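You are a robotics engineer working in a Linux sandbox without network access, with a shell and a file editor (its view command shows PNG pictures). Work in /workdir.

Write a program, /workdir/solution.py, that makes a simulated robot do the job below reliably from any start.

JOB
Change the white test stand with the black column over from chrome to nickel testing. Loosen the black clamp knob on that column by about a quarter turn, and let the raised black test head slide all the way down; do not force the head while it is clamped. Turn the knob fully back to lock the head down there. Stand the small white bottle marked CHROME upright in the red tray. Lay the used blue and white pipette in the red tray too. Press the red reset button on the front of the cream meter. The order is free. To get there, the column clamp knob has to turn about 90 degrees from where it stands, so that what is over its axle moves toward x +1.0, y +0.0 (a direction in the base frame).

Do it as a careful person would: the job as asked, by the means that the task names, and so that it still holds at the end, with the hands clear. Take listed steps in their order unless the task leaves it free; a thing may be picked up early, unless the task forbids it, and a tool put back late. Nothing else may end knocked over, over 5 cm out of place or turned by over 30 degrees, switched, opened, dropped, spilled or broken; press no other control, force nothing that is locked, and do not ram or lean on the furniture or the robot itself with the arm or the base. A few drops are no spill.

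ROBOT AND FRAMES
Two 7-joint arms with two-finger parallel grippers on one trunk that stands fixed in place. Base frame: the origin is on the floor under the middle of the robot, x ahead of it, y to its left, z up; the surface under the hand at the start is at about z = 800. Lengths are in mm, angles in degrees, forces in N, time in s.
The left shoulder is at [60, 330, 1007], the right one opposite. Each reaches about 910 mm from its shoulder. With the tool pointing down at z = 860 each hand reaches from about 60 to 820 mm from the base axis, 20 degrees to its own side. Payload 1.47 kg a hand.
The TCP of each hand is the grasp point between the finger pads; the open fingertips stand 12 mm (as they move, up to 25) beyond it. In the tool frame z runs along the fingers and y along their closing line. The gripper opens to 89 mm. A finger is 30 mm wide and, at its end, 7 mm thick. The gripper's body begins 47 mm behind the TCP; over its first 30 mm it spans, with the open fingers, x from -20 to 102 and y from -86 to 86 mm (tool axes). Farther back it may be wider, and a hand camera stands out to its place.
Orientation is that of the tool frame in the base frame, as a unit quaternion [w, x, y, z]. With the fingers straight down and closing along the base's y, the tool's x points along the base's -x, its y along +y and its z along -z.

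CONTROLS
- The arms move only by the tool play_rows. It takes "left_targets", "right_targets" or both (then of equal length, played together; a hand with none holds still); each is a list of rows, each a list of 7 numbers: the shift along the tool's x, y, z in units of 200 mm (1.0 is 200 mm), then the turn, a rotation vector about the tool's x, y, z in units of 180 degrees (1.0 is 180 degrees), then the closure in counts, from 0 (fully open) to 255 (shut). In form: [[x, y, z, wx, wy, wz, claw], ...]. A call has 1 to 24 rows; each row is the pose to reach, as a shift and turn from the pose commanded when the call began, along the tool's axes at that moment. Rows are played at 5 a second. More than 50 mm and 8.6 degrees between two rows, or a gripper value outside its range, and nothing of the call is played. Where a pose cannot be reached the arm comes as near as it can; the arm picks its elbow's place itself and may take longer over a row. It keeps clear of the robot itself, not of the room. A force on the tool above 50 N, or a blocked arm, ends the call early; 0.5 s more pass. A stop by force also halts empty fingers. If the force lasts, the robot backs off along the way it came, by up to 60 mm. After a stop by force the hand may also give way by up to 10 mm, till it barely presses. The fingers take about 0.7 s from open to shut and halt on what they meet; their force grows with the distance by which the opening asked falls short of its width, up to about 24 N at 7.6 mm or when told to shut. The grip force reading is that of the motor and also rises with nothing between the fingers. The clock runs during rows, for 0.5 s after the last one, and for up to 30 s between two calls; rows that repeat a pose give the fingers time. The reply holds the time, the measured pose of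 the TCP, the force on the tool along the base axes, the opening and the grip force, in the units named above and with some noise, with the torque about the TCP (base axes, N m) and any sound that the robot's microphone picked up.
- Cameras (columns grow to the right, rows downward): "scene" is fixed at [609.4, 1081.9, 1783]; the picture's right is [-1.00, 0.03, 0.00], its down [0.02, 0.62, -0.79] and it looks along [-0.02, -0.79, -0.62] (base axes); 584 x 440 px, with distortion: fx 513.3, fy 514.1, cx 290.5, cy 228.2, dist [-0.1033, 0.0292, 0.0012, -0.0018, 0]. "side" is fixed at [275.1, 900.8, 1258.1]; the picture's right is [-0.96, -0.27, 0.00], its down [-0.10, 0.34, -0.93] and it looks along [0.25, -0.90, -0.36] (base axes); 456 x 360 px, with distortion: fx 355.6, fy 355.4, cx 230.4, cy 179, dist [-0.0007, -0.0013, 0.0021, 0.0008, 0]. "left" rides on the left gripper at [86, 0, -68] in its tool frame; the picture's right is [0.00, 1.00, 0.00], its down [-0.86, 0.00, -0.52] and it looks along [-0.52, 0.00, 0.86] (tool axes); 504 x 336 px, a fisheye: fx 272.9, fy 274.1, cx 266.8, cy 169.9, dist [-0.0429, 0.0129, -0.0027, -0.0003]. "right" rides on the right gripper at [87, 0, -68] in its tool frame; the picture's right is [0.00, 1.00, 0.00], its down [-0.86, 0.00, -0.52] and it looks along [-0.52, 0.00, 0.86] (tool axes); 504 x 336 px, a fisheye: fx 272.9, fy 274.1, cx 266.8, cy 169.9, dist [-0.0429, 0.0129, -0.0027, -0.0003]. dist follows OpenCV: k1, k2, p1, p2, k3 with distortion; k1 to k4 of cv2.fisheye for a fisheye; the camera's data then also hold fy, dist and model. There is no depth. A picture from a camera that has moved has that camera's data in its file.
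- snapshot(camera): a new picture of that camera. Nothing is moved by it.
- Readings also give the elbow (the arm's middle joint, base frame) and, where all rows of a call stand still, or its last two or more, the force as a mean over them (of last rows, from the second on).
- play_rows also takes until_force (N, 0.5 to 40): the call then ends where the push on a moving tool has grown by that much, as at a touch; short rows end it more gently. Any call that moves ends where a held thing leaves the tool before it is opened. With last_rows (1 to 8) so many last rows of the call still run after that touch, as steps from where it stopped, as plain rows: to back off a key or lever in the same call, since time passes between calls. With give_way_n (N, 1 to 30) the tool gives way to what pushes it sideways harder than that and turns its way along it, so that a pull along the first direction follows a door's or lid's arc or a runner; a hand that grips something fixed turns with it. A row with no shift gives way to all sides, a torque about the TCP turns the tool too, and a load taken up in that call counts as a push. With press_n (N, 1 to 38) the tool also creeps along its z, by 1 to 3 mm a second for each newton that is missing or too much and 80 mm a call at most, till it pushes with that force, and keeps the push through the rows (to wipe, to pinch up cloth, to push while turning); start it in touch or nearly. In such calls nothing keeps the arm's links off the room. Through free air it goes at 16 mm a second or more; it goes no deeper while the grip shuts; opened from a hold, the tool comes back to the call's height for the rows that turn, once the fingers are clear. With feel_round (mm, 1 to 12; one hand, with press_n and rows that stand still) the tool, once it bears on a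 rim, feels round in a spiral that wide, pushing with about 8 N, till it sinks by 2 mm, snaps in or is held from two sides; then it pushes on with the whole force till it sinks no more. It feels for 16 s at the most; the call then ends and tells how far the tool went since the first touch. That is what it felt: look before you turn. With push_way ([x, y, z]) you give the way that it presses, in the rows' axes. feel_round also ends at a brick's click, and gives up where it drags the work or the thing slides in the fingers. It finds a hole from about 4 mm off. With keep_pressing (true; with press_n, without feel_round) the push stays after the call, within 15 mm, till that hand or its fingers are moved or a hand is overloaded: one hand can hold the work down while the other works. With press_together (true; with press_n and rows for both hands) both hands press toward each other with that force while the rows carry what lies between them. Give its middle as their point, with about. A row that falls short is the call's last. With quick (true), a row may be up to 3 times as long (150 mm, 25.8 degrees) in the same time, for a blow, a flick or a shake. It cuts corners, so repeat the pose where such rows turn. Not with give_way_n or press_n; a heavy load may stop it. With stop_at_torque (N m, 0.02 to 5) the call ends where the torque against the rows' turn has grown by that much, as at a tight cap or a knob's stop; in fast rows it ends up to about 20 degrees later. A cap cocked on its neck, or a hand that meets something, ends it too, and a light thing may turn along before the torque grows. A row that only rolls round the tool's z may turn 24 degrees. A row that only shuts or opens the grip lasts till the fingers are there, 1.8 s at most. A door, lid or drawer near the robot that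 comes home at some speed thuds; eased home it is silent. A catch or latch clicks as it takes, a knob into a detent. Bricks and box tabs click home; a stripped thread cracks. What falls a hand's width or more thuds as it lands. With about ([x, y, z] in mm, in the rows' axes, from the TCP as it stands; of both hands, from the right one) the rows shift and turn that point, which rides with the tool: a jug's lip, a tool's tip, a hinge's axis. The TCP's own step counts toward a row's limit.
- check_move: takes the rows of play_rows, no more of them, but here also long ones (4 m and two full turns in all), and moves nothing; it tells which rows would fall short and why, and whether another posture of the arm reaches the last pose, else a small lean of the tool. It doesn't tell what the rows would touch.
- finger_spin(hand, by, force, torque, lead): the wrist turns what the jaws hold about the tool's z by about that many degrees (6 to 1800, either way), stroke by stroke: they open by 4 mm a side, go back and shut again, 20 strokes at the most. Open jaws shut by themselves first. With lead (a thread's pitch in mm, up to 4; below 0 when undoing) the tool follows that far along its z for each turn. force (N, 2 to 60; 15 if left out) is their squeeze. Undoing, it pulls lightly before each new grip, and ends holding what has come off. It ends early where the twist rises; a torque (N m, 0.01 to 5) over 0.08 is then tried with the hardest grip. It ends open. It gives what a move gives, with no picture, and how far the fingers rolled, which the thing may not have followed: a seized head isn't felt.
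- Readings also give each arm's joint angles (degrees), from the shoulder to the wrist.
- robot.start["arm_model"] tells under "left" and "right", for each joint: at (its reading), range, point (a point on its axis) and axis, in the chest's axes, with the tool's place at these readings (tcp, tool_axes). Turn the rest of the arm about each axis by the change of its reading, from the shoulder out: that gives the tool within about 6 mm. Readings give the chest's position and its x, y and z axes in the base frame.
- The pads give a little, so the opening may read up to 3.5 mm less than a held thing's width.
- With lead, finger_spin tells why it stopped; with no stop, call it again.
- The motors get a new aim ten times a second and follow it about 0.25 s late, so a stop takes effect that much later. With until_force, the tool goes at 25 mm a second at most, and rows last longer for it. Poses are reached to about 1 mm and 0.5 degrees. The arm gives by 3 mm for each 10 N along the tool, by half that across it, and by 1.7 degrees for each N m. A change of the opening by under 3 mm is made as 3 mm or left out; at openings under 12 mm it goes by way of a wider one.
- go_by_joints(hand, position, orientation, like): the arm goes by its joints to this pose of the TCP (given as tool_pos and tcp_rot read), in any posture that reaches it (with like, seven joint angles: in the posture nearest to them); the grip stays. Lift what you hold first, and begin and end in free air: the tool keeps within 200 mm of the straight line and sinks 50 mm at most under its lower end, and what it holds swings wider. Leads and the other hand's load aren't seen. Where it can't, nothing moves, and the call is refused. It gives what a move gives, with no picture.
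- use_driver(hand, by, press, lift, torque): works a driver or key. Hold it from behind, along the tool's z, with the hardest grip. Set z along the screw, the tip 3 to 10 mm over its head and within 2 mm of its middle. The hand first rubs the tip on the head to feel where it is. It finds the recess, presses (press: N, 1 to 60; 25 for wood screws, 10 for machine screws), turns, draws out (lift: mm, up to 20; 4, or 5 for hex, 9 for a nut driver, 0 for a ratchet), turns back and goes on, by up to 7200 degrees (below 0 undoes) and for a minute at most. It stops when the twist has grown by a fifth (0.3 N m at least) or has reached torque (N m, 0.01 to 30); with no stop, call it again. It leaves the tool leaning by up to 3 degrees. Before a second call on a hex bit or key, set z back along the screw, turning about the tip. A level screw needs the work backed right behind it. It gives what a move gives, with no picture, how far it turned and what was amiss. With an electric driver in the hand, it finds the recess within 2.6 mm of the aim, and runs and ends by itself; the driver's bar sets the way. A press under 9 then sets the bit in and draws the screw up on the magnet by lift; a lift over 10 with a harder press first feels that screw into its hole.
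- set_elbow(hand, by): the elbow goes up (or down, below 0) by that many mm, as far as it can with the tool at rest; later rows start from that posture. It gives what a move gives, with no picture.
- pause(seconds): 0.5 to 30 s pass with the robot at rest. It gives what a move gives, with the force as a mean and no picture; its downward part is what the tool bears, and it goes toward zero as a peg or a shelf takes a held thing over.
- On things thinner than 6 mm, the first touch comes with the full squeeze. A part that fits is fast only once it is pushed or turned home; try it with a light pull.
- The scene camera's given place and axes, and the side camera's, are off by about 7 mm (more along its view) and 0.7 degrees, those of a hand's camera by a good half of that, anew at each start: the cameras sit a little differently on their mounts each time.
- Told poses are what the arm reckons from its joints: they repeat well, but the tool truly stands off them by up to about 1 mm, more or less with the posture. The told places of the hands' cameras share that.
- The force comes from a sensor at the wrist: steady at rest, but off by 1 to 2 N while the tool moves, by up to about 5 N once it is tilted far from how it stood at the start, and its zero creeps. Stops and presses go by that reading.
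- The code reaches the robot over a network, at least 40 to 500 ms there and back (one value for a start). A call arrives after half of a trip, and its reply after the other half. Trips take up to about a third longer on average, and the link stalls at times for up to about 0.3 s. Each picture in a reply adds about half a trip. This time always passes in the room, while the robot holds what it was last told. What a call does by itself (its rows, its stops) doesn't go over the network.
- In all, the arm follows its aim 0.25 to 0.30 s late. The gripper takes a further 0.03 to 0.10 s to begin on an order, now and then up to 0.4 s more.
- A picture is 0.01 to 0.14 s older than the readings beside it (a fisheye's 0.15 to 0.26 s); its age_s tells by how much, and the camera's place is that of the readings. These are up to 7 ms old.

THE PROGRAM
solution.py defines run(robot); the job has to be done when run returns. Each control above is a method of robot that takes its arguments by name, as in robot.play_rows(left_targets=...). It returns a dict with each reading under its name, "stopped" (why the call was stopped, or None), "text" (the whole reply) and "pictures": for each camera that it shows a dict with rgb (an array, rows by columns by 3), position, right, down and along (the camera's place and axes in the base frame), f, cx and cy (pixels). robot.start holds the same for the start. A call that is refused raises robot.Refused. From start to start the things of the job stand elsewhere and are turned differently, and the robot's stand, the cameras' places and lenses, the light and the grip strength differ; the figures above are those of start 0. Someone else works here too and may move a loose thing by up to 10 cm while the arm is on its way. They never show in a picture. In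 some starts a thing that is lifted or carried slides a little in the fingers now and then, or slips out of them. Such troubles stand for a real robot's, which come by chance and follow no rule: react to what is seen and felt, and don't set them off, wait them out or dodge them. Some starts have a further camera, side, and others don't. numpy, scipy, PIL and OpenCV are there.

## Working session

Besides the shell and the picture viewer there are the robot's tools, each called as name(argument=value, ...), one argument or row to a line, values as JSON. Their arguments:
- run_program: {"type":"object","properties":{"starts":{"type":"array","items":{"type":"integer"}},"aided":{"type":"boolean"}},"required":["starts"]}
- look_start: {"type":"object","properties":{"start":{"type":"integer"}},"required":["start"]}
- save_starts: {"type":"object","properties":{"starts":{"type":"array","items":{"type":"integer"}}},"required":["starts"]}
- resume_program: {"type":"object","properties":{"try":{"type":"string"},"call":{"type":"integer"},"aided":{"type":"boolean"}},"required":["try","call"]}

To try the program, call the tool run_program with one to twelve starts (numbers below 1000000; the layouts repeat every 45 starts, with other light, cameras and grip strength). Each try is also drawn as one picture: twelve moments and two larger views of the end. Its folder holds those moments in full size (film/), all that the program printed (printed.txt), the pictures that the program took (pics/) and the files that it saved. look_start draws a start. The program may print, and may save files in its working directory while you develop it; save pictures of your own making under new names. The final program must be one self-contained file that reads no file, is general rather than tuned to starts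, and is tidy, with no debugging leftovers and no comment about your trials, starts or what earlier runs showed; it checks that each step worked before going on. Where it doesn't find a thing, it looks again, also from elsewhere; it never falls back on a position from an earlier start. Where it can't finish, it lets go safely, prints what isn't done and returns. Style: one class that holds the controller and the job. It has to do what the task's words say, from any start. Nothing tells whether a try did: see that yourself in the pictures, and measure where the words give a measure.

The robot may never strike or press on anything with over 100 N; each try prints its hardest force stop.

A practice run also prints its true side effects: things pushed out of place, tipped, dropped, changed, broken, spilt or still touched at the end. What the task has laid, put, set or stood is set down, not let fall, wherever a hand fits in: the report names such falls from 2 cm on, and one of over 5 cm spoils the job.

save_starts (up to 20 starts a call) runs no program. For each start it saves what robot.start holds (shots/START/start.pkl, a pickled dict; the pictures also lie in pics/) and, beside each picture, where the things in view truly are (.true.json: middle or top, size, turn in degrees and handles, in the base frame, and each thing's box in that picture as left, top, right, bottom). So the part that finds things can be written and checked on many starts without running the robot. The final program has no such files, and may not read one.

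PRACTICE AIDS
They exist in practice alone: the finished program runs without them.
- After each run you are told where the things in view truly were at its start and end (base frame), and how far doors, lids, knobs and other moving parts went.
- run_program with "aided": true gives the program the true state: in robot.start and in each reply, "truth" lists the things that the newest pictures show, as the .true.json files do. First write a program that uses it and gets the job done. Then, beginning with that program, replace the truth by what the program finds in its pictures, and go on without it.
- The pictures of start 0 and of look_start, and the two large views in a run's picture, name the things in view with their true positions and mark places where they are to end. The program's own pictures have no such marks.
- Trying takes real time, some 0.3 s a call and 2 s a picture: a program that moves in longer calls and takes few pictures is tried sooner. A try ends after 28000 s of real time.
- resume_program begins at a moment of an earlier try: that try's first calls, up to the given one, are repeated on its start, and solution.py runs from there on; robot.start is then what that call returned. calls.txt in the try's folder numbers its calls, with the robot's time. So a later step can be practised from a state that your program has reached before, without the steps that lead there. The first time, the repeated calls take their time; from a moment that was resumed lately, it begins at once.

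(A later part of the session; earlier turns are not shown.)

run_program(
  starts=[59,58,60,61,62,63,64,65],
)

```text
start 59: the program crashed; ended at 106 s after 42 calls; force stops 0; side effects: none; picture: runs/017_start59/film.png
truly, at the start (base frame, mm): column clamp knob middle [751.0, -124.0, 1007.0], turned to 0.0 degrees (shut 0.0, open 180.0); test head middle [670.0, -187.0, 1019.0], slid to 90.0 (shut 0.0, open 100.0); chrome electrolyte bottle middle [552.0, -437.0, 847.0], turned -29.0 degrees; reject tray top [365.0, 240.0, 804.0], turned -90.0 degrees; pipette middle [407.0, 51.0, 810.0], turned 179.0 degrees; bottle cap middle [452.0, -230.0, 888.0], turned -123.0 degrees; test cell middle [613.0, -204.0, 971.0], slid to -2.0 (shut -2.0, open 4.0); end point knob middle [525.0, 81.0, 863.0], turned to 0.0 degrees (shut -60.0, open 60.0); reject tray middle [365.0, 240.0, 830.0], turned -90.0 degrees; nickel electrolyte bottle middle [452.0, -230.0, 847.0], turned -123.0 degrees; balance knob middle [524.0, 17.0, 865.0], turned to 0.0 degrees (shut -120.0, open 120.0); pipette plunger middle [283.0, 52.0, 811.0], slid to -0.0 (shut 0.0, open 15.0); water beaker middle [440.0, -334.0, 831.0], turned -138.0 degrees; spanner middle [582.0, -179.0, 856.0], turned -82.0 degrees; left tilt foot middle [534.0, 255.0, 819.0], turned to -0.0 degrees (shut 0.0, open 95.0); rubber pad middle [575.0, -188.0, 845.0], turned -90.0 degrees
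truly, at the end (base frame, mm): column clamp knob middle [751.0, -124.0, 1007.0], turned to 0.0 degrees (shut 0.0, open 180.0); test head middle [670.0, -187.0, 1019.0], slid to 90.0 (shut 0.0, open 100.0); chrome electrolyte bottle middle [552.0, -437.0, 847.0], turned -29.0 degrees; reject tray top [365.0, 240.0, 804.0], turned -90.0 degrees; pipette middle [407.0, 51.0, 810.0], turned 179.0 degrees; pipette plunger middle [283.0, 52.0, 811.0], slid to -0.0 (shut 0.0, open 15.0); balance knob middle [524.0, 17.0, 865.0], turned to 0.0 degrees (shut -120.0, open 120.0); right tilt foot middle [527.0, 7.0, 819.0], turned to -0.0 degrees (shut 0.0, open 95.0); end point knob middle [525.0, 81.0, 863.0], turned to 0.0 degrees (shut -60.0, open 60.0); reject tray middle [365.0, 240.0, 830.0], turned -90.0 degrees; crocodile clip middle [599.0, -46.0, 842.0], turned -158.0 degrees; clip lever middle [609.0, -53.0, 842.0], turned to -0.0 degrees (shut 0.0, open 26.0); left tilt foot middle [534.0, 255.0, 819.0], turned to -0.0 degrees (shut 0.0, open 95.0); nickel electrolyte bottle middle [452.0, -230.0, 847.0], turned -123.0 degrees; bottle cap middle [452.0, -230.0, 888.0], turned -123.0 degrees; thickness meter middle [652.0, 128.0, 849.0], turned -92.0 degrees
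truly, parts that move: column clamp knob turns from 0 (shut) to 180 (open) degrees: 0 at the start, 0 to 0 on the way, 0 at the end; test head slides from 0 (shut) to 100 (open) mm: 90 at the start, 90 to 90 on the way, 90 at the end; test cell slides from -2 (shut) to 4 (open) mm: -2 at the start, -2 to -2 on the way, -2 at the end; end point knob turns from -60 (shut) to 60 (open) degrees: 0 at the start, 0 to 0 on the way, 0 at the end; balance knob turns from -120 (shut) to 120 (open) degrees: 0 at the start, 0 to 0 on the way, 0 at the end; pipette plunger slides from 0 (shut) to 15 (open) mm: -0 at the start, -0 to -0 on the way, -0 at the end; left tilt foot turns from 0 (shut) to 95 (open) degrees: -0 at the start, -0 to -0 on the way, -0 at the end; anvil slides from -30 (shut) to 35 (open) mm: -0 at the start, -0 to -0 on the way, -0 at the end
Traceback (most recent call last):
  File "solution.py", line 1395, in run
    try: c.work()
         ~~~~~~^^
  File "solution.py", line 1354, in work
    if self.attempt(step, action):
       ~~~~~~~~~~~~^^^^^^^^^^^^^^
  File "solution.py", line 1336, in attempt
    action()
    ~~~~~~^^
  File "solution.py", line 1346, in <lambda>
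    carrying = {"lay the pipette in the tray": lambda: self.put_away("pipette"),
                                                       ~~~~~~~~~~~~~^^^^^^^^^^^
  File "solution.py", line 1164, in put_away
    self.carry(name)
    ~~~~~~~~~~^^^^^^
  File "solution.py", line 1153, in carry
    hold = self.pick(hand, name, holds)
  File "solution.py", line 1071, in pick
    if self.close_in(hand, name, choice[1]):
       ~~~~~~~~~~~~~^^^^^^^^^^^^^^^^^^^^^^^
  File "solution.py", line 1055, in close_in
    if fit([self.look(hand)], thing, self.sites[name], np.minimum(thing.reach, 2))[1] > thing.least:
       ~~~^^^^^^^^^^^^^^^^^^^^^^^^^^^^^^^^^^^^^^^^^^^^^^^^^^^^^^^^^^^^^^^^^^^^^^^^
  File "solution.py", line 1380, in fit
    EVENTS.append('        fit %s n%d %s q%.2f' % ([k for k, v in globals().items() if v is thing][0], len(views), r[0], r[1]) + (' SLIDE %s' % (r[0] - site) if reach else '')); return r
                                                                                                                                                                 ^^^^^
ValueError: The truth value of an array with more than one element is ambiguous. Use a.any() or a.all()

start 58: the program crashed; ended at 99 s after 41 calls; force stops 0; side effects: none; picture: runs/017_start58/film.png
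truly, at the start (base frame, mm): column clamp knob middle [801.0, -74.0, 1007.0], turned to 0.0 degrees (shut 0.0, open 180.0); test head middle [720.0, -137.0, 1019.0], slid to 90.0 (shut 0.0, open 100.0); chrome electrolyte bottle middle [353.0, -381.0, 847.0], turned -27.0 degrees; reject tray top [393.0, 233.0, 804.0], turned -85.0 degrees; pipette middle [443.0, -16.0, 810.0], turned -28.0 degrees; list key middle [585.0, 163.0, 879.0], slid to -0.0 (shut 0.0, open 2.0); end point knob middle [575.0, 131.0, 863.0], turned to 0.0 degrees (shut -60.0, open 60.0); balance knob middle [574.0, 67.0, 865.0], turned to 0.0 degrees (shut -120.0, open 120.0); reject tray middle [393.0, 233.0, 830.0], turned -85.0 degrees; bottle cap middle [502.0, -180.0, 888.0], turned -123.0 degrees; bottle cap middle [353.0, -381.0, 888.0], turned -27.0 degrees; right tilt foot middle [577.0, 57.0, 819.0], turned to -0.0 degrees (shut 0.0, open 95.0); test cell middle [663.0, -154.0, 971.0], slid to -2.0 (shut -2.0, open 4.0); nickel electrolyte bottle middle [502.0, -180.0, 847.0], turned -123.0 degrees; water beaker middle [490.0, -284.0, 831.0], turned -138.0 degrees; pipette plunger middle [552.0, -75.0, 811.0], slid to -0.0 (shut 0.0, open 15.0)
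truly, at the end (base frame, mm): column clamp knob middle [801.0, -74.0, 1007.0], turned to 0.0 degrees (shut 0.0, open 180.0); test head middle [720.0, -137.0, 1019.0], slid to 90.0 (shut 0.0, open 100.0); chrome electrolyte bottle middle [353.0, -381.0, 847.0], turned -27.0 degrees; reject tray top [393.0, 233.0, 804.0], turned -85.0 degrees; pipette middle [443.0, -16.0, 810.0], turned -28.0 degrees; pipette plunger middle [552.0, -75.0, 811.0], slid to -0.0 (shut 0.0, open 15.0); right tilt foot middle [577.0, 57.0, 819.0], turned to -0.0 degrees (shut 0.0, open 95.0); nickel electrolyte bottle middle [502.0, -180.0, 847.0], turned -123.0 degrees; balance knob middle [574.0, 67.0, 865.0], turned to 0.0 degrees (shut -120.0, open 120.0); bottle cap middle [502.0, -180.0, 888.0], turned -123.0 degrees; rubber pad middle [625.0, -138.0, 845.0], turned -90.0 degrees; spanner middle [632.0, -129.0, 856.0], turned -82.0 degrees; end point knob middle [575.0, 131.0, 863.0], turned to 0.0 degrees (shut -60.0, open 60.0); test stand middle [691.0, -97.0, 944.0], turned -90.0 degrees; water beaker middle [490.0, -284.0, 831.0], turned -138.0 degrees; test cell middle [663.0, -154.0, 971.0], slid to -2.0 (shut -2.0, open 4.0)
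truly, parts that move: column clamp knob turns from 0 (shut) to 180 (open) degrees: 0 at the start, 0 to 0 on the way, 0 at the end; test head slides from 0 (shut) to 100 (open) mm: 90 at the start, 90 to 90 on the way, 90 at the end; list key slides from 0 (shut) to 2 (open) mm: -0 at the start, -0 to -0 on the way, -0 at the end; end point knob turns from -60 (shut) to 60 (open) degrees: 0 at the start, 0 to 0 on the way, 0 at the end; balance knob turns from -120 (shut) to 120 (open) degrees: 0 at the start, 0 to 0 on the way, 0 at the end; right tilt foot turns from 0 (shut) to 95 (open) degrees: -0 at the start, -0 to -0 on the way, -0 at the end; test cell slides from -2 (shut) to 4 (open) mm: -2 at the start, -2 to -2 on the way, -2 at the end; pipette plunger slides from 0 (shut) to 15 (open) mm: -0 at the start, -0 to -0 on the way, -0 at the end
Traceback (most recent call last):
  File "solution.py", line 1395, in run
    try: c.work()
         ~~~~~~^^
  File "solution.py", line 1354, in work
    if self.attempt(step, action):
       ~~~~~~~~~~~~^^^^^^^^^^^^^^
  File "solution.py", line 1336, in attempt
    action()
    ~~~~~~^^
  File "solution.py", line 1346, in <lambda>
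    carrying = {"lay the pipette in the tray": lambda: self.put_away("pipette"),
                                                       ~~~~~~~~~~~~~^^^^^^^^^^^
  File "solution.py", line 1164, in put_away
    self.carry(name)
    ~~~~~~~~~~^^^^^^
  File "solution.py", line 1153, in carry
    hold = self.pick(hand, name, holds)
  File "solution.py", line 1071, in pick
    if self.close_in(hand, name, choice[1]):
       ~~~~~~~~~~~~~^^^^^^^^^^^^^^^^^^^^^^^
  File "solution.py", line 1055, in close_in
    if fit([self.look(hand)], thing, self.sites[name], np.minimum(thing.reach, 2))[1] > thing.least:
       ~~~^^^^^^^^^^^^^^^^^^^^^^^^^^^^^^^^^^^^^^^^^^^^^^^^^^^^^^^^^^^^^^^^^^^^^^^^
  File "solution.py", line 1380, in fit
    EVENTS.append('        fit %s n%d %s q%.2f' % ([k for k, v in globals().items() if v is thing][0], len(views), r[0], r[1]) + (' SLIDE %s' % (r[0] - site) if reach else '')); return r
                                                                                                                                                                 ^^^^^
ValueError: The truth value of an array with more than one element is ambiguous. Use a.any() or a.all()

start 60: the program crashed; ended at 112 s after 42 calls; force stops 0; side effects: none; picture: runs/017_start60/film.png
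truly, at the start (base frame, mm): column clamp knob middle [801.0, -124.0, 1007.0], turned to 0.0 degrees (shut 0.0, open 180.0); test head middle [720.0, -187.0, 1019.0], slid to 90.0 (shut 0.0, open 100.0); chrome electrolyte bottle middle [379.0, -283.0, 847.0], turned 173.0 degrees; reject tray top [402.0, 193.0, 804.0], turned -85.0 degrees; pipette middle [376.0, -67.0, 810.0], turned -107.0 degrees; reject tray middle [402.0, 193.0, 830.0], turned -85.0 degrees; end point knob middle [575.0, 81.0, 863.0], turned to 0.0 degrees (shut -60.0, open 60.0); bottle cap middle [379.0, -283.0, 888.0], turned 173.0 degrees; balance knob middle [574.0, 17.0, 865.0], turned to 0.0 degrees (shut -120.0, open 120.0); bottle cap middle [502.0, -230.0, 888.0], turned -123.0 degrees; right tilt foot middle [577.0, 7.0, 819.0], turned to -0.0 degrees (shut 0.0, open 95.0); left tilt foot middle [584.0, 255.0, 819.0], turned to -0.0 degrees (shut 0.0, open 95.0); test cell middle [663.0, -204.0, 971.0], slid to -2.0 (shut -2.0, open 4.0); pipette plunger middle [341.0, -186.0, 811.0], slid to -0.0 (shut 0.0, open 15.0); nickel electrolyte bottle middle [502.0, -230.0, 847.0], turned -123.0 degrees; crocodile clip middle [649.0, -46.0, 842.0], turned -158.0 degrees
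truly, at the end (base frame, mm): column clamp knob middle [801.0, -124.0, 1007.0], turned to 0.0 degrees (shut 0.0, open 180.0); test head middle [720.0, -187.0, 1019.0], slid to 90.0 (shut 0.0, open 100.0); chrome electrolyte bottle middle [379.0, -283.0, 847.0], turned 173.0 degrees; reject tray top [402.0, 193.0, 804.0], turned -85.0 degrees; pipette middle [376.0, -67.0, 810.0], turned -107.0 degrees; pipette plunger middle [341.0, -186.0, 811.0], slid to -0.0 (shut 0.0, open 15.0); nickel electrolyte bottle middle [502.0, -230.0, 847.0], turned -123.0 degrees; bottle cap middle [379.0, -283.0, 888.0], turned 173.0 degrees; bottle cap middle [502.0, -230.0, 888.0], turned -123.0 degrees; right tilt foot middle [577.0, 7.0, 819.0], turned to -0.0 degrees (shut 0.0, open 95.0); balance knob middle [574.0, 17.0, 865.0], turned to 0.0 degrees (shut -120.0, open 120.0); water beaker middle [490.0, -334.0, 831.0], turned -138.0 degrees; rubber pad middle [625.0, -188.0, 845.0], turned -90.0 degrees; spanner middle [632.0, -179.0, 856.0], turned -82.0 degrees; end point knob middle [575.0, 81.0, 863.0], turned to 0.0 degrees (shut -60.0, open 60.0); reject tray middle [402.0, 193.0, 830.0], turned -85.0 degrees
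truly, parts that move: column clamp knob turns from 0 (shut) to 180 (open) degrees: 0 at the start, 0 to 0 on the way, 0 at the end; test head slides from 0 (shut) to 100 (open) mm: 90 at the start, 90 to 90 on the way, 90 at the end; end point knob turns from -60 (shut) to 60 (open) degrees: 0 at the start, 0 to 0 on the way, 0 at the end; balance knob turns from -120 (shut) to 120 (open) degrees: 0 at the start, 0 to 0 on the way, 0 at the end; right tilt foot turns from 0 (shut) to 95 (open) degrees: -0 at the start, -0 to -0 on the way, -0 at the end; left tilt foot turns from 0 (shut) to 95 (open) degrees: -0 at the start, -0 to -0 on the way, -0 at the end; test cell slides from -2 (shut) to 4 (open) mm: -2 at the start, -2 to -2 on the way, -2 at the end; pipette plunger slides from 0 (shut) to 15 (open) mm: -0 at the start, -0 to -0 on the way, -0 at the end
Traceback (most recent call last):
  File "solution.py", line 1395, in run
    try: c.work()
         ~~~~~~^^
  File "solution.py", line 1354, in work
    if self.attempt(step, action):
       ~~~~~~~~~~~~^^^^^^^^^^^^^^
  File "solution.py", line 1336, in attempt
    action()
    ~~~~~~^^
  File "solution.py", line 1346, in <lambda>
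    carrying = {"lay the pipette in the tray": lambda: self.put_away("pipette"),
                                                       ~~~~~~~~~~~~~^^^^^^^^^^^
  File "solution.py", line 1164, in put_away
    self.carry(name)
    ~~~~~~~~~~^^^^^^
  File "solution.py", line 1153, in carry
    hold = self.pick(hand, name, holds)
  File "solution.py", line 1071, in pick
    if self.close_in(hand, name, choice[1]):
       ~~~~~~~~~~~~~^^^^^^^^^^^^^^^^^^^^^^^
  File "solution.py", line 1055, in close_in
    if fit([self.look(hand)], thing, self.sites[name], np.minimum(thing.reach, 2))[1] > thing.least:
       ~~~^^^^^^^^^^^^^^^^^^^^^^^^^^^^^^^^^^^^^^^^^^^^^^^^^^^^^^^^^^^^^^^^^^^^^^^^
  File "solution.py", line 1380, in fit
    EVENTS.append('        fit %s n%d %s q%.2f' % ([k for k, v in globals().items() if v is thing][0], len(views), r[0], r[1]) + (' SLIDE %s' % (r[0] - site) if reach else '')); return r
                                                                                                                                                                 ^^^^^
ValueError: The truth value of an array with more than one element is ambiguous. Use a.any() or a.all()

start 61: the program crashed; ended at 110 s after 51 calls; force stops 0; side effects: none; picture: runs/017_start61/film.png
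truly, at the start (base frame, mm): column clamp knob middle [851.0, -174.0, 1007.0], turned to 0.0 degrees (shut 0.0, open 180.0); test head middle [770.0, -236.0, 1019.0], slid to 90.0 (shut 0.0, open 100.0); chrome electrolyte bottle middle [452.0, -278.0, 847.0], turned -51.0 degrees; reject tray top [484.0, 286.0, 804.0], turned 84.0 degrees; pipette middle [460.0, -77.0, 810.0], turned -159.0 degrees; bottle cap middle [452.0, -278.0, 888.0], turned -52.0 degrees; bottle cap middle [552.0, -280.0, 888.0], turned -123.0 degrees; pipette plunger middle [345.0, -122.0, 811.0], slid to -0.0 (shut 0.0, open 15.0); reject tray middle [484.0, 286.0, 830.0], turned 84.0 degrees; test cell middle [713.0, -254.0, 971.0], slid to -2.0 (shut -2.0, open 4.0); end point knob middle [625.0, 32.0, 863.0], turned to 0.0 degrees (shut -60.0, open 60.0); nickel electrolyte bottle middle [552.0, -280.0, 847.0], turned -123.0 degrees
truly, at the end (base frame, mm): column clamp knob middle [851.0, -174.0, 1007.0], turned to 0.0 degrees (shut 0.0, open 180.0); test head middle [770.0, -236.0, 1019.0], slid to 90.0 (shut 0.0, open 100.0); chrome electrolyte bottle middle [452.0, -278.0, 847.0], turned -51.0 degrees; reject tray top [484.0, 286.0, 804.0], turned 84.0 degrees; pipette middle [485.0, -166.0, 811.0], turned 177.0 degrees; pipette plunger middle [361.0, -159.0, 811.0], slid to -0.0 (shut 0.0, open 15.0); bottle cap middle [452.0, -278.0, 888.0], turned -52.0 degrees; nickel electrolyte bottle middle [552.0, -280.0, 847.0], turned -123.0 degrees; bottle cap middle [552.0, -280.0, 888.0], turned -123.0 degrees; right tilt foot middle [627.0, -43.0, 819.0], turned to -0.0 degrees (shut 0.0, open 95.0); balance knob middle [624.0, -33.0, 865.0], turned to 0.0 degrees (shut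 -120.0, open 120.0); water beaker middle [540.0, -383.0, 831.0], turned -138.0 degrees; rubber pad middle [675.0, -238.0, 845.0], turned -90.0 degrees; spanner middle [682.0, -229.0, 856.0], turned -82.0 degrees; end point knob middle [625.0, 32.0, 863.0], turned to 0.0 degrees (shut -60.0, open 60.0); crocodile clip middle [699.0, -95.0, 842.0], turned -158.0 degrees
truly, parts that move: column clamp knob turns from 0 (shut) to 180 (open) degrees: 0 at the start, 0 to 0 on the way, 0 at the end; test head slides from 0 (shut) to 100 (open) mm: 90 at the start, 90 to 90 on the way, 90 at the end; pipette plunger slides from 0 (shut) to 15 (open) mm: -0 at the start, -0 to -0 on the way, -0 at the end; test cell slides from -2 (shut) to 4 (open) mm: -2 at the start, -2 to -2 on the way, -2 at the end; end point knob turns from -60 (shut) to 60 (open) degrees: 0 at the start, 0 to 0 on the way, 0 at the end; balance knob turns from -120 (shut) to 120 (open) degrees: 0 at the start, 0 to 0 on the way, 0 at the end; left tilt foot turns from 0 (shut) to 95 (open) degrees: -0 at the start, -0 to -0 on the way, -0 at the end; right tilt foot turns from 0 (shut) to 95 (open) degrees: -0 at the start, -0 to -0 on the way, -0 at the end
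Traceback (most recent call last):
  File "solution.py", line 1395, in run
    try: c.work()
         ~~~~~~^^
  File "solution.py", line 1354, in work
    if self.attempt(step, action):
       ~~~~~~~~~~~~^^^^^^^^^^^^^^
  File "solution.py", line 1336, in attempt
    action()
    ~~~~~~^^
  File "solution.py", line 1346, in <lambda>
    carrying = {"lay the pipette in the tray": lambda: self.put_away("pipette"),
                                                       ~~~~~~~~~~~~~^^^^^^^^^^^
  File "solution.py", line 1164, in put_away
    self.carry(name)
    ~~~~~~~~~~^^^^^^
  File "solution.py", line 1153, in carry
    hold = self.pick(hand, name, holds)
  File "solution.py", line 1071, in pick
    if self.close_in(hand, name, choice[1]):
       ~~~~~~~~~~~~~^^^^^^^^^^^^^^^^^^^^^^^
  File "solution.py", line 1055, in close_in
    if fit([self.look(hand)], thing, self.sites[name], np.minimum(thing.reach, 2))[1] > thing.least:
       ~~~^^^^^^^^^^^^^^^^^^^^^^^^^^^^^^^^^^^^^^^^^^^^^^^^^^^^^^^^^^^^^^^^^^^^^^^^
  File "solution.py", line 1380, in fit
    EVENTS.append('        fit %s n%d %s q%.2f' % ([k for k, v in globals().items() if v is thing][0], len(views), r[0], r[1]) + (' SLIDE %s' % (r[0] - site) if reach else '')); return r
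                                                                                                                                                                 ^^^^^
ValueError: The truth value of an array with more than one element is ambiguous. Use a.any() or a.all()

start 62: the program crashed; ended at 100 s after 43 calls; force stops 0; side effects: none; picture: runs/017_start62/film.png
truly, at the start (base frame, mm): column clamp knob middle [801.0, -174.0, 1007.0], turned to 0.0 degrees (shut 0.0, open 180.0); test head middle [720.0, -237.0, 1019.0], slid to 90.0 (shut 0.0, open 100.0); chrome electrolyte bottle middle [370.0, -289.0, 847.0], turned 129.0 degrees; reject tray top [415.0, 190.0, 804.0], turned -90.0 degrees; pipette middle [399.0, -144.0, 810.0], turned -133.0 degrees; bottle cap middle [370.0, -289.0, 888.0], turned 129.0 degrees; bottle cap middle [502.0, -280.0, 888.0], turned -123.0 degrees; test cell middle [663.0, -254.0, 971.0], slid to -2.0 (shut -2.0, open 4.0); pipette plunger middle [315.0, -234.0, 811.0], slid to -0.0 (shut 0.0, open 15.0)
truly, at the end (base frame, mm): column clamp knob middle [801.0, -174.0, 1007.0], turned to 0.0 degrees (shut 0.0, open 180.0); test head middle [720.0, -237.0, 1019.0], slid to 90.0 (shut 0.0, open 100.0); chrome electrolyte bottle middle [370.0, -289.0, 847.0], turned 129.0 degrees; reject tray top [415.0, 190.0, 804.0], turned -90.0 degrees; pipette middle [399.0, -144.0, 810.0], turned -133.0 degrees; pipette plunger middle [315.0, -234.0, 811.0], slid to -0.0 (shut 0.0, open 15.0); bottle cap middle [370.0, -289.0, 888.0], turned 129.0 degrees; nickel electrolyte bottle middle [502.0, -280.0, 847.0], turned -123.0 degrees; bottle cap middle [502.0, -280.0, 888.0], turned -123.0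 degrees; water beaker middle [490.0, -384.0, 831.0], turned -138.0 degrees; right tilt foot middle [577.0, -43.0, 819.0], turned to -0.0 degrees (shut 0.0, open 95.0); balance knob middle [574.0, -33.0, 865.0], turned to 0.0 degrees (shut -120.0, open 120.0); rubber pad middle [625.0, -238.0, 845.0], turned -90.0 degrees; spanner middle [632.0, -229.0, 856.0], turned -82.0 degrees; waste beaker middle [485.0, -446.0, 831.0], turned -140.0 degrees; end point knob middle [575.0, 31.0, 863.0], turned to 0.0 degrees (shut -60.0, open 60.0)
truly, parts that move: column clamp knob turns from 0 (shut) to 180 (open) degrees: 0 at the start, 0 to 0 on the way, 0 at the end; test head slides from 0 (shut) to 100 (open) mm: 90 at the start, 90 to 90 on the way, 90 at the end; test cell slides from -2 (shut) to 4 (open) mm: -2 at the start, -2 to -2 on the way, -2 at the end; pipette plunger slides from 0 (shut) to 15 (open) mm: -0 at the start, -0 to -0 on the way, -0 at the end; balance knob turns from -120 (shut) to 120 (open) degrees: 0 at the start, 0 to 0 on the way, 0 at the end; anvil slides from -30 (shut) to 35 (open) mm: -0 at the start, -0 to -0 on the way, -0 at the end; end point knob turns from -60 (shut) to 60 (open) degrees: 0 at the start, 0 to 0 on the way, 0 at the end; left tilt foot turns from 0 (shut) to 95 (open) degrees: -0 at the start, -0 to -0 on the way, -0 at the end
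Traceback (most recent call last):
  File "solution.py", line 1395, in run
    try: c.work()
         ~~~~~~^^
  File "solution.py", line 1354, in work
    if self.attempt(step, action):
       ~~~~~~~~~~~~^^^^^^^^^^^^^^
  File "solution.py", line 1336, in attempt
    action()
    ~~~~~~^^
  File "solution.py", line 1346, in <lambda>
    carrying = {"lay the pipette in the tray": lambda: self.put_away("pipette"),
                                                       ~~~~~~~~~~~~~^^^^^^^^^^^
  File "solution.py", line 1164, in put_away
    self.carry(name)
    ~~~~~~~~~~^^^^^^
  File "solution.py", line 1153, in carry
    hold = self.pick(hand, name, holds)
  File "solution.py", line 1071, in pick
    if self.close_in(hand, name, choice[1]):
       ~~~~~~~~~~~~~^^^^^^^^^^^^^^^^^^^^^^^
  File "solution.py", line 1055, in close_in
    if fit([self.look(hand)], thing, self.sites[name], np.minimum(thing.reach, 2))[1] > thing.least:
       ~~~^^^^^^^^^^^^^^^^^^^^^^^^^^^^^^^^^^^^^^^^^^^^^^^^^^^^^^^^^^^^^^^^^^^^^^^^
  File "solution.py", line 1380, in fit
    EVENTS.append('        fit %s n%d %s q%.2f' % ([k for k, v in globals().items() if v is thing][0], len(views), r[0], r[1]) + (' SLIDE %s' % (r[0] - site) if reach else '')); return r
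                                                                                                                                                                 ^^^^^
ValueError: The truth value of an array with more than one element is ambiguous. Use a.any() or a.all()

start 63: the program crashed; ended at 100 s after 42 calls; force stops 0; side effects: none; picture: runs/017_start63/film.png
truly, at the start (base frame, mm): column clamp knob middle [801.0, -174.0, 1007.0], turned to 0.0 degrees (shut 0.0, open 180.0); test head middle [720.0, -236.0, 1019.0], slid to 90.0 (shut 0.0, open 100.0); chrome electrolyte bottle middle [676.0, -479.0, 847.0], turned -7.0 degrees; reject tray top [434.0, 343.0, 804.0], turned 2.0 degrees; pipette middle [455.0, -81.0, 810.0], turned 141.0 degrees; end point knob middle [575.0, 32.0, 863.0], turned to 0.0 degrees (shut -60.0, open 60.0); pipette plunger middle [358.0, -3.0, 811.0], slid to -0.0 (shut 0.0, open 15.0); balance knob middle [574.0, -33.0, 865.0], turned to 0.0 degrees (shut -120.0, open 120.0); bottle cap middle [502.0, -280.0, 888.0], turned -123.0 degrees; left tilt foot middle [584.0, 205.0, 819.0], turned to -0.0 degrees (shut 0.0, open 95.0); right tilt foot middle [577.0, -43.0, 819.0], turned to -0.0 degrees (shut 0.0, open 95.0); test cell middle [663.0, -254.0, 971.0], slid to -2.0 (shut -2.0, open 4.0)
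truly, at the end (base frame, mm): column clamp knob middle [801.0, -174.0, 1007.0], turned to 0.0 degrees (shut 0.0, open 180.0); test head middle [720.0, -236.0, 1019.0], slid to 90.0 (shut 0.0, open 100.0); chrome electrolyte bottle middle [676.0, -479.0, 847.0], turned -7.0 degrees; reject tray top [434.0, 343.0, 804.0], turned 2.0 degrees; pipette middle [455.0, -81.0, 810.0], turned 141.0 degrees; pipette plunger middle [358.0, -3.0, 811.0], slid to -0.0 (shut 0.0, open 15.0); right tilt foot middle [577.0, -43.0, 819.0], turned to -0.0 degrees (shut 0.0, open 95.0); balance knob middle [574.0, -33.0, 865.0], turned to 0.0 degrees (shut -120.0, open 120.0); end point knob middle [575.0, 32.0, 863.0], turned to 0.0 degrees (shut -60.0, open 60.0); crocodile clip middle [649.0, -95.0, 842.0], turned -158.0 degrees; nickel electrolyte bottle middle [502.0, -280.0, 847.0], turned -123.0 degrees; clip lever middle [659.0, -103.0, 842.0], turned to -0.0 degrees (shut 0.0, open 26.0); bottle cap middle [502.0, -280.0, 888.0], turned -123.0 degrees; rubber pad middle [625.0, -238.0, 845.0], turned -90.0 degrees; spanner middle [632.0, -229.0, 856.0], turned -82.0 degrees; left tilt foot middle [584.0, 205.0, 819.0], turned to -0.0 degrees (shut 0.0, open 95.0)
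truly, parts that move: column clamp knob turns from 0 (shut) to 180 (open) degrees: 0 at the start, 0 to 0 on the way, 0 at the end; test head slides from 0 (shut) to 100 (open) mm: 90 at the start, 90 to 90 on the way, 90 at the end; end point knob turns from -60 (shut) to 60 (open) degrees: 0 at the start, 0 to 0 on the way, 0 at the end; pipette plunger slides from 0 (shut) to 15 (open) mm: -0 at the start, -0 to -0 on the way, -0 at the end; balance knob turns from -120 (shut) to 120 (open) degrees: 0 at the start, 0 to 0 on the way, 0 at the end; left tilt foot turns from 0 (shut) to 95 (open) degrees: -0 at the start, -0 to -0 on the way, -0 at the end; right tilt foot turns from 0 (shut) to 95 (open) degrees: -0 at the start, -0 to -0 on the way, -0 at the end; test cell slides from -2 (shut) to 4 (open) mm: -2 at the start, -2 to -2 on the way, -2 at the end
Traceback (most recent call last):
  File "solution.py", line 1395, in run
    try: c.work()
         ~~~~~~^^
  File "solution.py", line 1354, in work
    if self.attempt(step, action):
       ~~~~~~~~~~~~^^^^^^^^^^^^^^
  File "solution.py", line 1336, in attempt
    action()
    ~~~~~~^^
  File "solution.py", line 1346, in <lambda>
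    carrying = {"lay the pipette in the tray": lambda: self.put_away("pipette"),
                                                       ~~~~~~~~~~~~~^^^^^^^^^^^
  File "solution.py", line 1164, in put_away
    self.carry(name)
    ~~~~~~~~~~^^^^^^
  File "solution.py", line 1153, in carry
    hold = self.pick(hand, name, holds)
  File "solution.py", line 1071, in pick
    if self.close_in(hand, name, choice[1]):
       ~~~~~~~~~~~~~^^^^^^^^^^^^^^^^^^^^^^^
  File "solution.py", line 1055, in close_in
    if fit([self.look(hand)], thing, self.sites[name], np.minimum(thing.reach, 2))[1] > thing.least:
       ~~~^^^^^^^^^^^^^^^^^^^^^^^^^^^^^^^^^^^^^^^^^^^^^^^^^^^^^^^^^^^^^^^^^^^^^^^^
  File "solution.py", line 1380, in fit
    EVENTS.append('        fit %s n%d %s q%.2f' % ([k for k, v in globals().items() if v is thing][0], len(views), r[0], r[1]) + (' SLIDE %s' % (r[0] - site) if reach else '')); return r
                                                                                                                                                                 ^^^^^
ValueError: The truth value of an array with more than one element is ambiguous. Use a.any() or a.all()

start 64: the program crashed; ended at 105 s after 41 calls; force stops 0; side effects: none; picture: runs/017_start64/film.png
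truly, at the start (base frame, mm): column clamp knob middle [801.0, -124.0, 1007.0], turned to 0.0 degrees (shut 0.0, open 180.0); test head middle [720.0, -187.0, 1019.0], slid to 90.0 (shut 0.0, open 100.0); chrome electrolyte bottle middle [365.0, -443.0, 847.0], turned 66.0 degrees; reject tray top [399.0, 305.0, 804.0], turned -101.0 degrees; pipette middle [332.0, -44.0, 810.0], turned 94.0 degrees; bottle cap middle [502.0, -230.0, 888.0], turned -123.0 degrees; pipette plunger middle [322.0, 80.0, 811.0], slid to -0.0 (shut 0.0, open 15.0); end point knob middle [575.0, 81.0, 863.0], turned to 0.0 degrees (shut -60.0, open 60.0); balance knob middle [574.0, 17.0, 865.0], turned to 0.0 degrees (shut -120.0, open 120.0); bottle cap middle [365.0, -443.0, 888.0], turned 66.0 degrees; nickel electrolyte bottle middle [502.0, -230.0, 847.0], turned -123.0 degrees; test cell middle [663.0, -204.0, 971.0], slid to -2.0 (shut -2.0, open 4.0); water beaker middle [490.0, -334.0, 831.0], turned -138.0 degrees; reject tray middle [399.0, 305.0, 830.0], turned -101.0 degrees; right tilt foot middle [577.0, 7.0, 819.0], turned to -0.0 degrees (shut 0.0, open 95.0); waste beaker middle [485.0, -396.0, 831.0], turned -140.0 degrees
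truly, at the end (base frame, mm): column clamp knob middle [801.0, -124.0, 1007.0], turned to 0.0 degrees (shut 0.0, open 180.0); test head middle [720.0, -187.0, 1019.0], slid to 90.0 (shut 0.0, open 100.0); chrome electrolyte bottle middle [365.0, -443.0, 847.0], turned 66.0 degrees; reject tray top [399.0, 305.0, 804.0], turned -101.0 degrees; pipette middle [332.0, -44.0, 810.0], turned 94.0 degrees; pipette plunger middle [322.0, 80.0, 811.0], slid to -0.0 (shut 0.0, open 15.0); right tilt foot middle [577.0, 7.0, 819.0], turned to -0.0 degrees (shut 0.0, open 95.0); balance knob middle [574.0, 17.0, 865.0], turned to 0.0 degrees (shut -120.0, open 120.0); end point knob middle [575.0, 81.0, 863.0], turned to 0.0 degrees (shut -60.0, open 60.0); mode key middle [583.0, 113.0, 857.0], slid to -0.0 (shut 0.0, open 2.0); start key middle [583.0, 131.0, 857.0], slid to -0.0 (shut 0.0, open 2.0); nickel electrolyte bottle middle [502.0, -230.0, 847.0], turned -123.0 degrees; save key middle [584.0, 150.0, 857.0], slid to -0.0 (shut 0.0, open 2.0); bottle cap middle [502.0, -230.0, 888.0], turned -123.0 degrees; stop key middle [587.0, 150.0, 879.0], slid to -0.0 (shut 0.0, open 2.0); reject tray middle [399.0, 305.0, 830.0], turned -101.0 degrees
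truly, parts that move: column clamp knob turns from 0 (shut) to 180 (open) degrees: 0 at the start, 0 to 0 on the way, 0 at the end; test head slides from 0 (shut) to 100 (open) mm: 90 at the start, 90 to 90 on the way, 90 at the end; pipette plunger slides from 0 (shut) to 15 (open) mm: -0 at the start, -0 to -0 on the way, -0 at the end; end point knob turns from -60 (shut) to 60 (open) degrees: 0 at the start, 0 to 0 on the way, 0 at the end; balance knob turns from -120 (shut) to 120 (open) degrees: 0 at the start, 0 to 0 on the way, 0 at the end; test cell slides from -2 (shut) to 4 (open) mm: -2 at the start, -2 to -2 on the way, -2 at the end; right tilt foot turns from 0 (shut) to 95 (open) degrees: -0 at the start, -0 to -0 on the way, -0 at the end; anvil slides from -30 (shut) to 35 (open) mm: -0 at the start, -0 to -0 on the way, -0 at the end
Traceback (most recent call last):
  File "solution.py", line 1395, in run
    try: c.work()
         ~~~~~~^^
  File "solution.py", line 1354, in work
    if self.attempt(step, action):
       ~~~~~~~~~~~~^^^^^^^^^^^^^^
  File "solution.py", line 1336, in attempt
    action()
    ~~~~~~^^
  File "solution.py", line 1346, in <lambda>
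    carrying = {"lay the pipette in the tray": lambda: self.put_away("pipette"),
                                                       ~~~~~~~~~~~~~^^^^^^^^^^^
  File "solution.py", line 1164, in put_away
    self.carry(name)
    ~~~~~~~~~~^^^^^^
  File "solution.py", line 1153, in carry
    hold = self.pick(hand, name, holds)
  File "solution.py", line 1071, in pick
    if self.close_in(hand, name, choice[1]):
       ~~~~~~~~~~~~~^^^^^^^^^^^^^^^^^^^^^^^
  File "solution.py", line 1055, in close_in
    if fit([self.look(hand)], thing, self.sites[name], np.minimum(thing.reach, 2))[1] > thing.least:
       ~~~^^^^^^^^^^^^^^^^^^^^^^^^^^^^^^^^^^^^^^^^^^^^^^^^^^^^^^^^^^^^^^^^^^^^^^^^
  File "solution.py", line 1380, in fit
    EVENTS.append('        fit %s n%d %s q%.2f' % ([k for k, v in globals().items() if v is thing][0], len(views), r[0], r[1]) + (' SLIDE %s' % (r[0] - site) if reach else '')); return r
                                                                                                                                                                 ^^^^^
ValueError: The truth value of an array with more than one element is ambiguous. Use a.any() or a.all()

start 65: the program crashed; ended at 99 s after 43 calls; force stops 0; side effects: none; picture: runs/017_start65/film.png
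truly, at the start (base frame, mm): column clamp knob middle [801.0, -74.0, 1007.0], turned to 0.0 degrees (shut 0.0, open 180.0); test head middle [720.0, -137.0, 1019.0], slid to 90.0 (shut 0.0, open 100.0); chrome electrolyte bottle middle [328.0, -99.0, 847.0], turned -109.0 degrees; reject tray top [414.0, 398.0, 804.0], turned 99.0 degrees; pipette middle [465.0, 78.0, 810.0], turned -95.0 degrees; bottle cap middle [328.0, -99.0, 888.0], turned -109.0 degrees; bottle cap middle [502.0, -180.0, 888.0], turned -123.0 degrees; test cell middle [663.0, -154.0, 971.0], slid to -2.0 (shut -2.0, open 4.0); nickel electrolyte bottle middle [502.0, -180.0, 847.0], turned -123.0 degrees; pipette plunger middle [454.0, -45.0, 811.0], slid to -0.0 (shut 0.0, open 15.0); water beaker middle [490.0, -284.0, 831.0], turned -138.0 degrees; spanner middle [632.0, -129.0, 856.0], turned -82.0 degrees; balance knob middle [574.0, 67.0, 865.0], turned to 0.0 degrees (shut -120.0, open 120.0); rubber pad middle [625.0, -138.0, 845.0], turned -90.0 degrees; waste beaker middle [485.0, -346.0, 831.0], turned -140.0 degrees
truly, at the end (base frame, mm): column clamp knob middle [801.0, -74.0, 1007.0], turned to 0.0 degrees (shut 0.0, open 180.0); test head middle [720.0, -137.0, 1019.0], slid to 90.0 (shut 0.0, open 100.0); chrome electrolyte bottle middle [328.0, -99.0, 847.0], turned -109.0 degrees; reject tray top [414.0, 398.0, 804.0], turned 99.0 degrees; pipette middle [465.0, 78.0, 810.0], turned -95.0 degrees; pipette plunger middle [454.0, -45.0, 811.0], slid to -0.0 (shut 0.0, open 15.0); right tilt foot middle [577.0, 57.0, 819.0], turned to -0.0 degrees (shut 0.0, open 95.0); balance knob middle [574.0, 67.0, 865.0], turned to 0.0 degrees (shut -120.0, open 120.0); end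 point knob middle [575.0, 131.0, 863.0], turned to 0.0 degrees (shut -60.0, open 60.0); crocodile clip middle [649.0, 4.0, 842.0], turned -158.0 degrees; bottle cap middle [328.0, -99.0, 888.0], turned -109.0 degrees; clip lever middle [659.0, -3.0, 842.0], turned to -0.0 degrees (shut 0.0, open 26.0); nickel electrolyte bottle middle [502.0, -180.0, 847.0], turned -123.0 degrees; bottle cap middle [502.0, -180.0, 888.0], turned -123.0 degrees; rubber pad middle [625.0, -138.0, 845.0], turned -90.0 degrees; spanner middle [632.0, -129.0, 856.0], turned -82.0 degrees
truly, parts that move: column clamp knob turns from 0 (shut) to 180 (open) degrees: 0 at the start, 0 to 0 on the way, 0 at the end; test head slides from 0 (shut) to 100 (open) mm: 90 at the start, 90 to 90 on the way, 90 at the end; test cell slides from -2 (shut) to 4 (open) mm: -2 at the start, -2 to -2 on the way, -2 at the end; pipette plunger slides from 0 (shut) to 15 (open) mm: -0 at the start, -0 to -0 on the way, -0 at the end; balance knob turns from -120 (shut) to 120 (open) degrees: 0 at the start, 0 to 0 on the way, 0 at the end; anvil slides from -30 (shut) to 35 (open) mm: -0 at the start, -0 to -0 on the way, -0 at the end; diamond indenter slides from 0 (shut) to 5 (open) mm: -0 at the start, -0 to -0 on the way, -0 at the end; handwheel turns from -1350 (shut) to 1560 (open) degrees: -0 at the start, -0 to -0 on the way, -0 at the end
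Traceback (most recent call last):
  File "solution.py", line 1395, in run
    try: c.work()
         ~~~~~~^^
  File "solution.py", line 1354, in work
    if self.attempt(step, action):
       ~~~~~~~~~~~~^^^^^^^^^^^^^^
  File "solution.py", line 1336, in attempt
    action()
    ~~~~~~^^
  File "solution.py", line 1346, in <lambda>
    carrying = {"lay the pipette in the tray": lambda: self.put_away("pipette"),
                                                       ~~~~~~~~~~~~~^^^^^^^^^^^
  File "solution.py", line 1164, in put_away
    self.carry(name)
    ~~~~~~~~~~^^^^^^
  File "solution.py", line 1153, in carry
    hold = self.pick(hand, name, holds)
  File "solution.py", line 1071, in pick
    if self.close_in(hand, name, choice[1]):
       ~~~~~~~~~~~~~^^^^^^^^^^^^^^^^^^^^^^^
  File "solution.py", line 1055, in close_in
    if fit([self.look(hand)], thing, self.sites[name], np.minimum(thing.reach, 2))[1] > thing.least:
       ~~~^^^^^^^^^^^^^^^^^^^^^^^^^^^^^^^^^^^^^^^^^^^^^^^^^^^^^^^^^^^^^^^^^^^^^^^^
  File "solution.py", line 1380, in fit
    EVENTS.append('        fit %s n%d %s q%.2f' % ([k for k, v in globals().items() if v is thing][0], len(views), r[0], r[1]) + (' SLIDE %s' % (r[0] - site) if reach else '')); return r
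                                                                                                                                                                 ^^^^^
ValueError: The truth value of an array with more than one element is ambiguous. Use a.any() or a.all()
```

```bash
cd /workdir && cat mk.sh && cat src/x_dev.py && wc -l src/*
```

```text
#!/bin/bash
# mk.sh [dev]: builds solution.py
cd /workdir
if [ "$1" = dev ]; then cat src/[a-e]*.py src/x_dev.py > solution.py; else cat src/[a-e]*.py > solution.py; fi
python3 -c "import ast;ast.parse(open('solution.py').read())" && wc -l solution.py


import pickle, sys, time, traceback
np.set_printoptions(precision=1, suppress=True, linewidth=200)
LOG, EVENTS = [], []
def event(c, *a):
    EVENTS.append('%6.1f %5.1f ' % (c.state.get('time_s', 0), time.process_time()) + ' '.join(str(np.round(x, 2) if isinstance(x, (float, np.ndarray)) else x) for x in a))
_fit, _read = fit, read_label
def fit(views, thing, site, reach=None):
    r = _fit(views, thing, site, reach)
    EVENTS.append('        fit %s n%d %s q%.2f' % ([k for k, v in globals().items() if v is thing][0], len(views), r[0], r[1]) + (' SLIDE %s' % (r[0] - site) if reach else '')); return r
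def read_label(view, site):
    r = _read(view, site); EVENTS.append('        label %s' % (r,)); return r
class Dev(Changeover):
    def look(self, hand, load=()):
        v = Changeover.look(self, hand, load)
        d = {k: x for k, x in vars(v).items() if k != 'tones'}; d['rgb'] = v.rgb.astype(np.uint8)
        d['tag'] = '/'.join(f.name for f in traceback.extract_stack()[:-1] if hasattr(Changeover, f.name)); d['sites'] = dict(self.sites)
        LOG.append(d); event(self, 'look', len(LOG) - 1, hand, d['tag'], v.tool[0]); return v
    def play(self, hand, poses, rest=2, **o):
        r = Changeover.play(self, hand, poses, rest, **o)
        event(self, '  play', sys._getframe(1).f_code.co_name, hand[0], len(poses), self.pose(hand)[0], 'F', self.force(hand), 'w', self.opening(hand), 'k%.0f M%.2f' % (self.knob_turn, self.state[hand + '_moment'][1]) if self.knob_turn else '', (self.state['stopped'] or '')[:110], [x for x in self.state.get('text', '').split('\n') if 'heard' in x] or '')
        return r
def run(robot):
    c = Dev(robot)
    try: c.work()
    finally:
        pickle.dump(dict(views=LOG, mounts=c.mounts, bench=c.bench), open('log.pkl', 'wb')); open('events.txt', 'w').write('\n'.join(EVENTS) + '\n')
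  201 src/a_geom.py
  125 src/b_calib.py
  276 src/c_vision.py
   65 src/c_xlabel.py
  184 src/d_motion.py
  518 src/e_job.py
   28 src/x_dev.py
 1397 total
```

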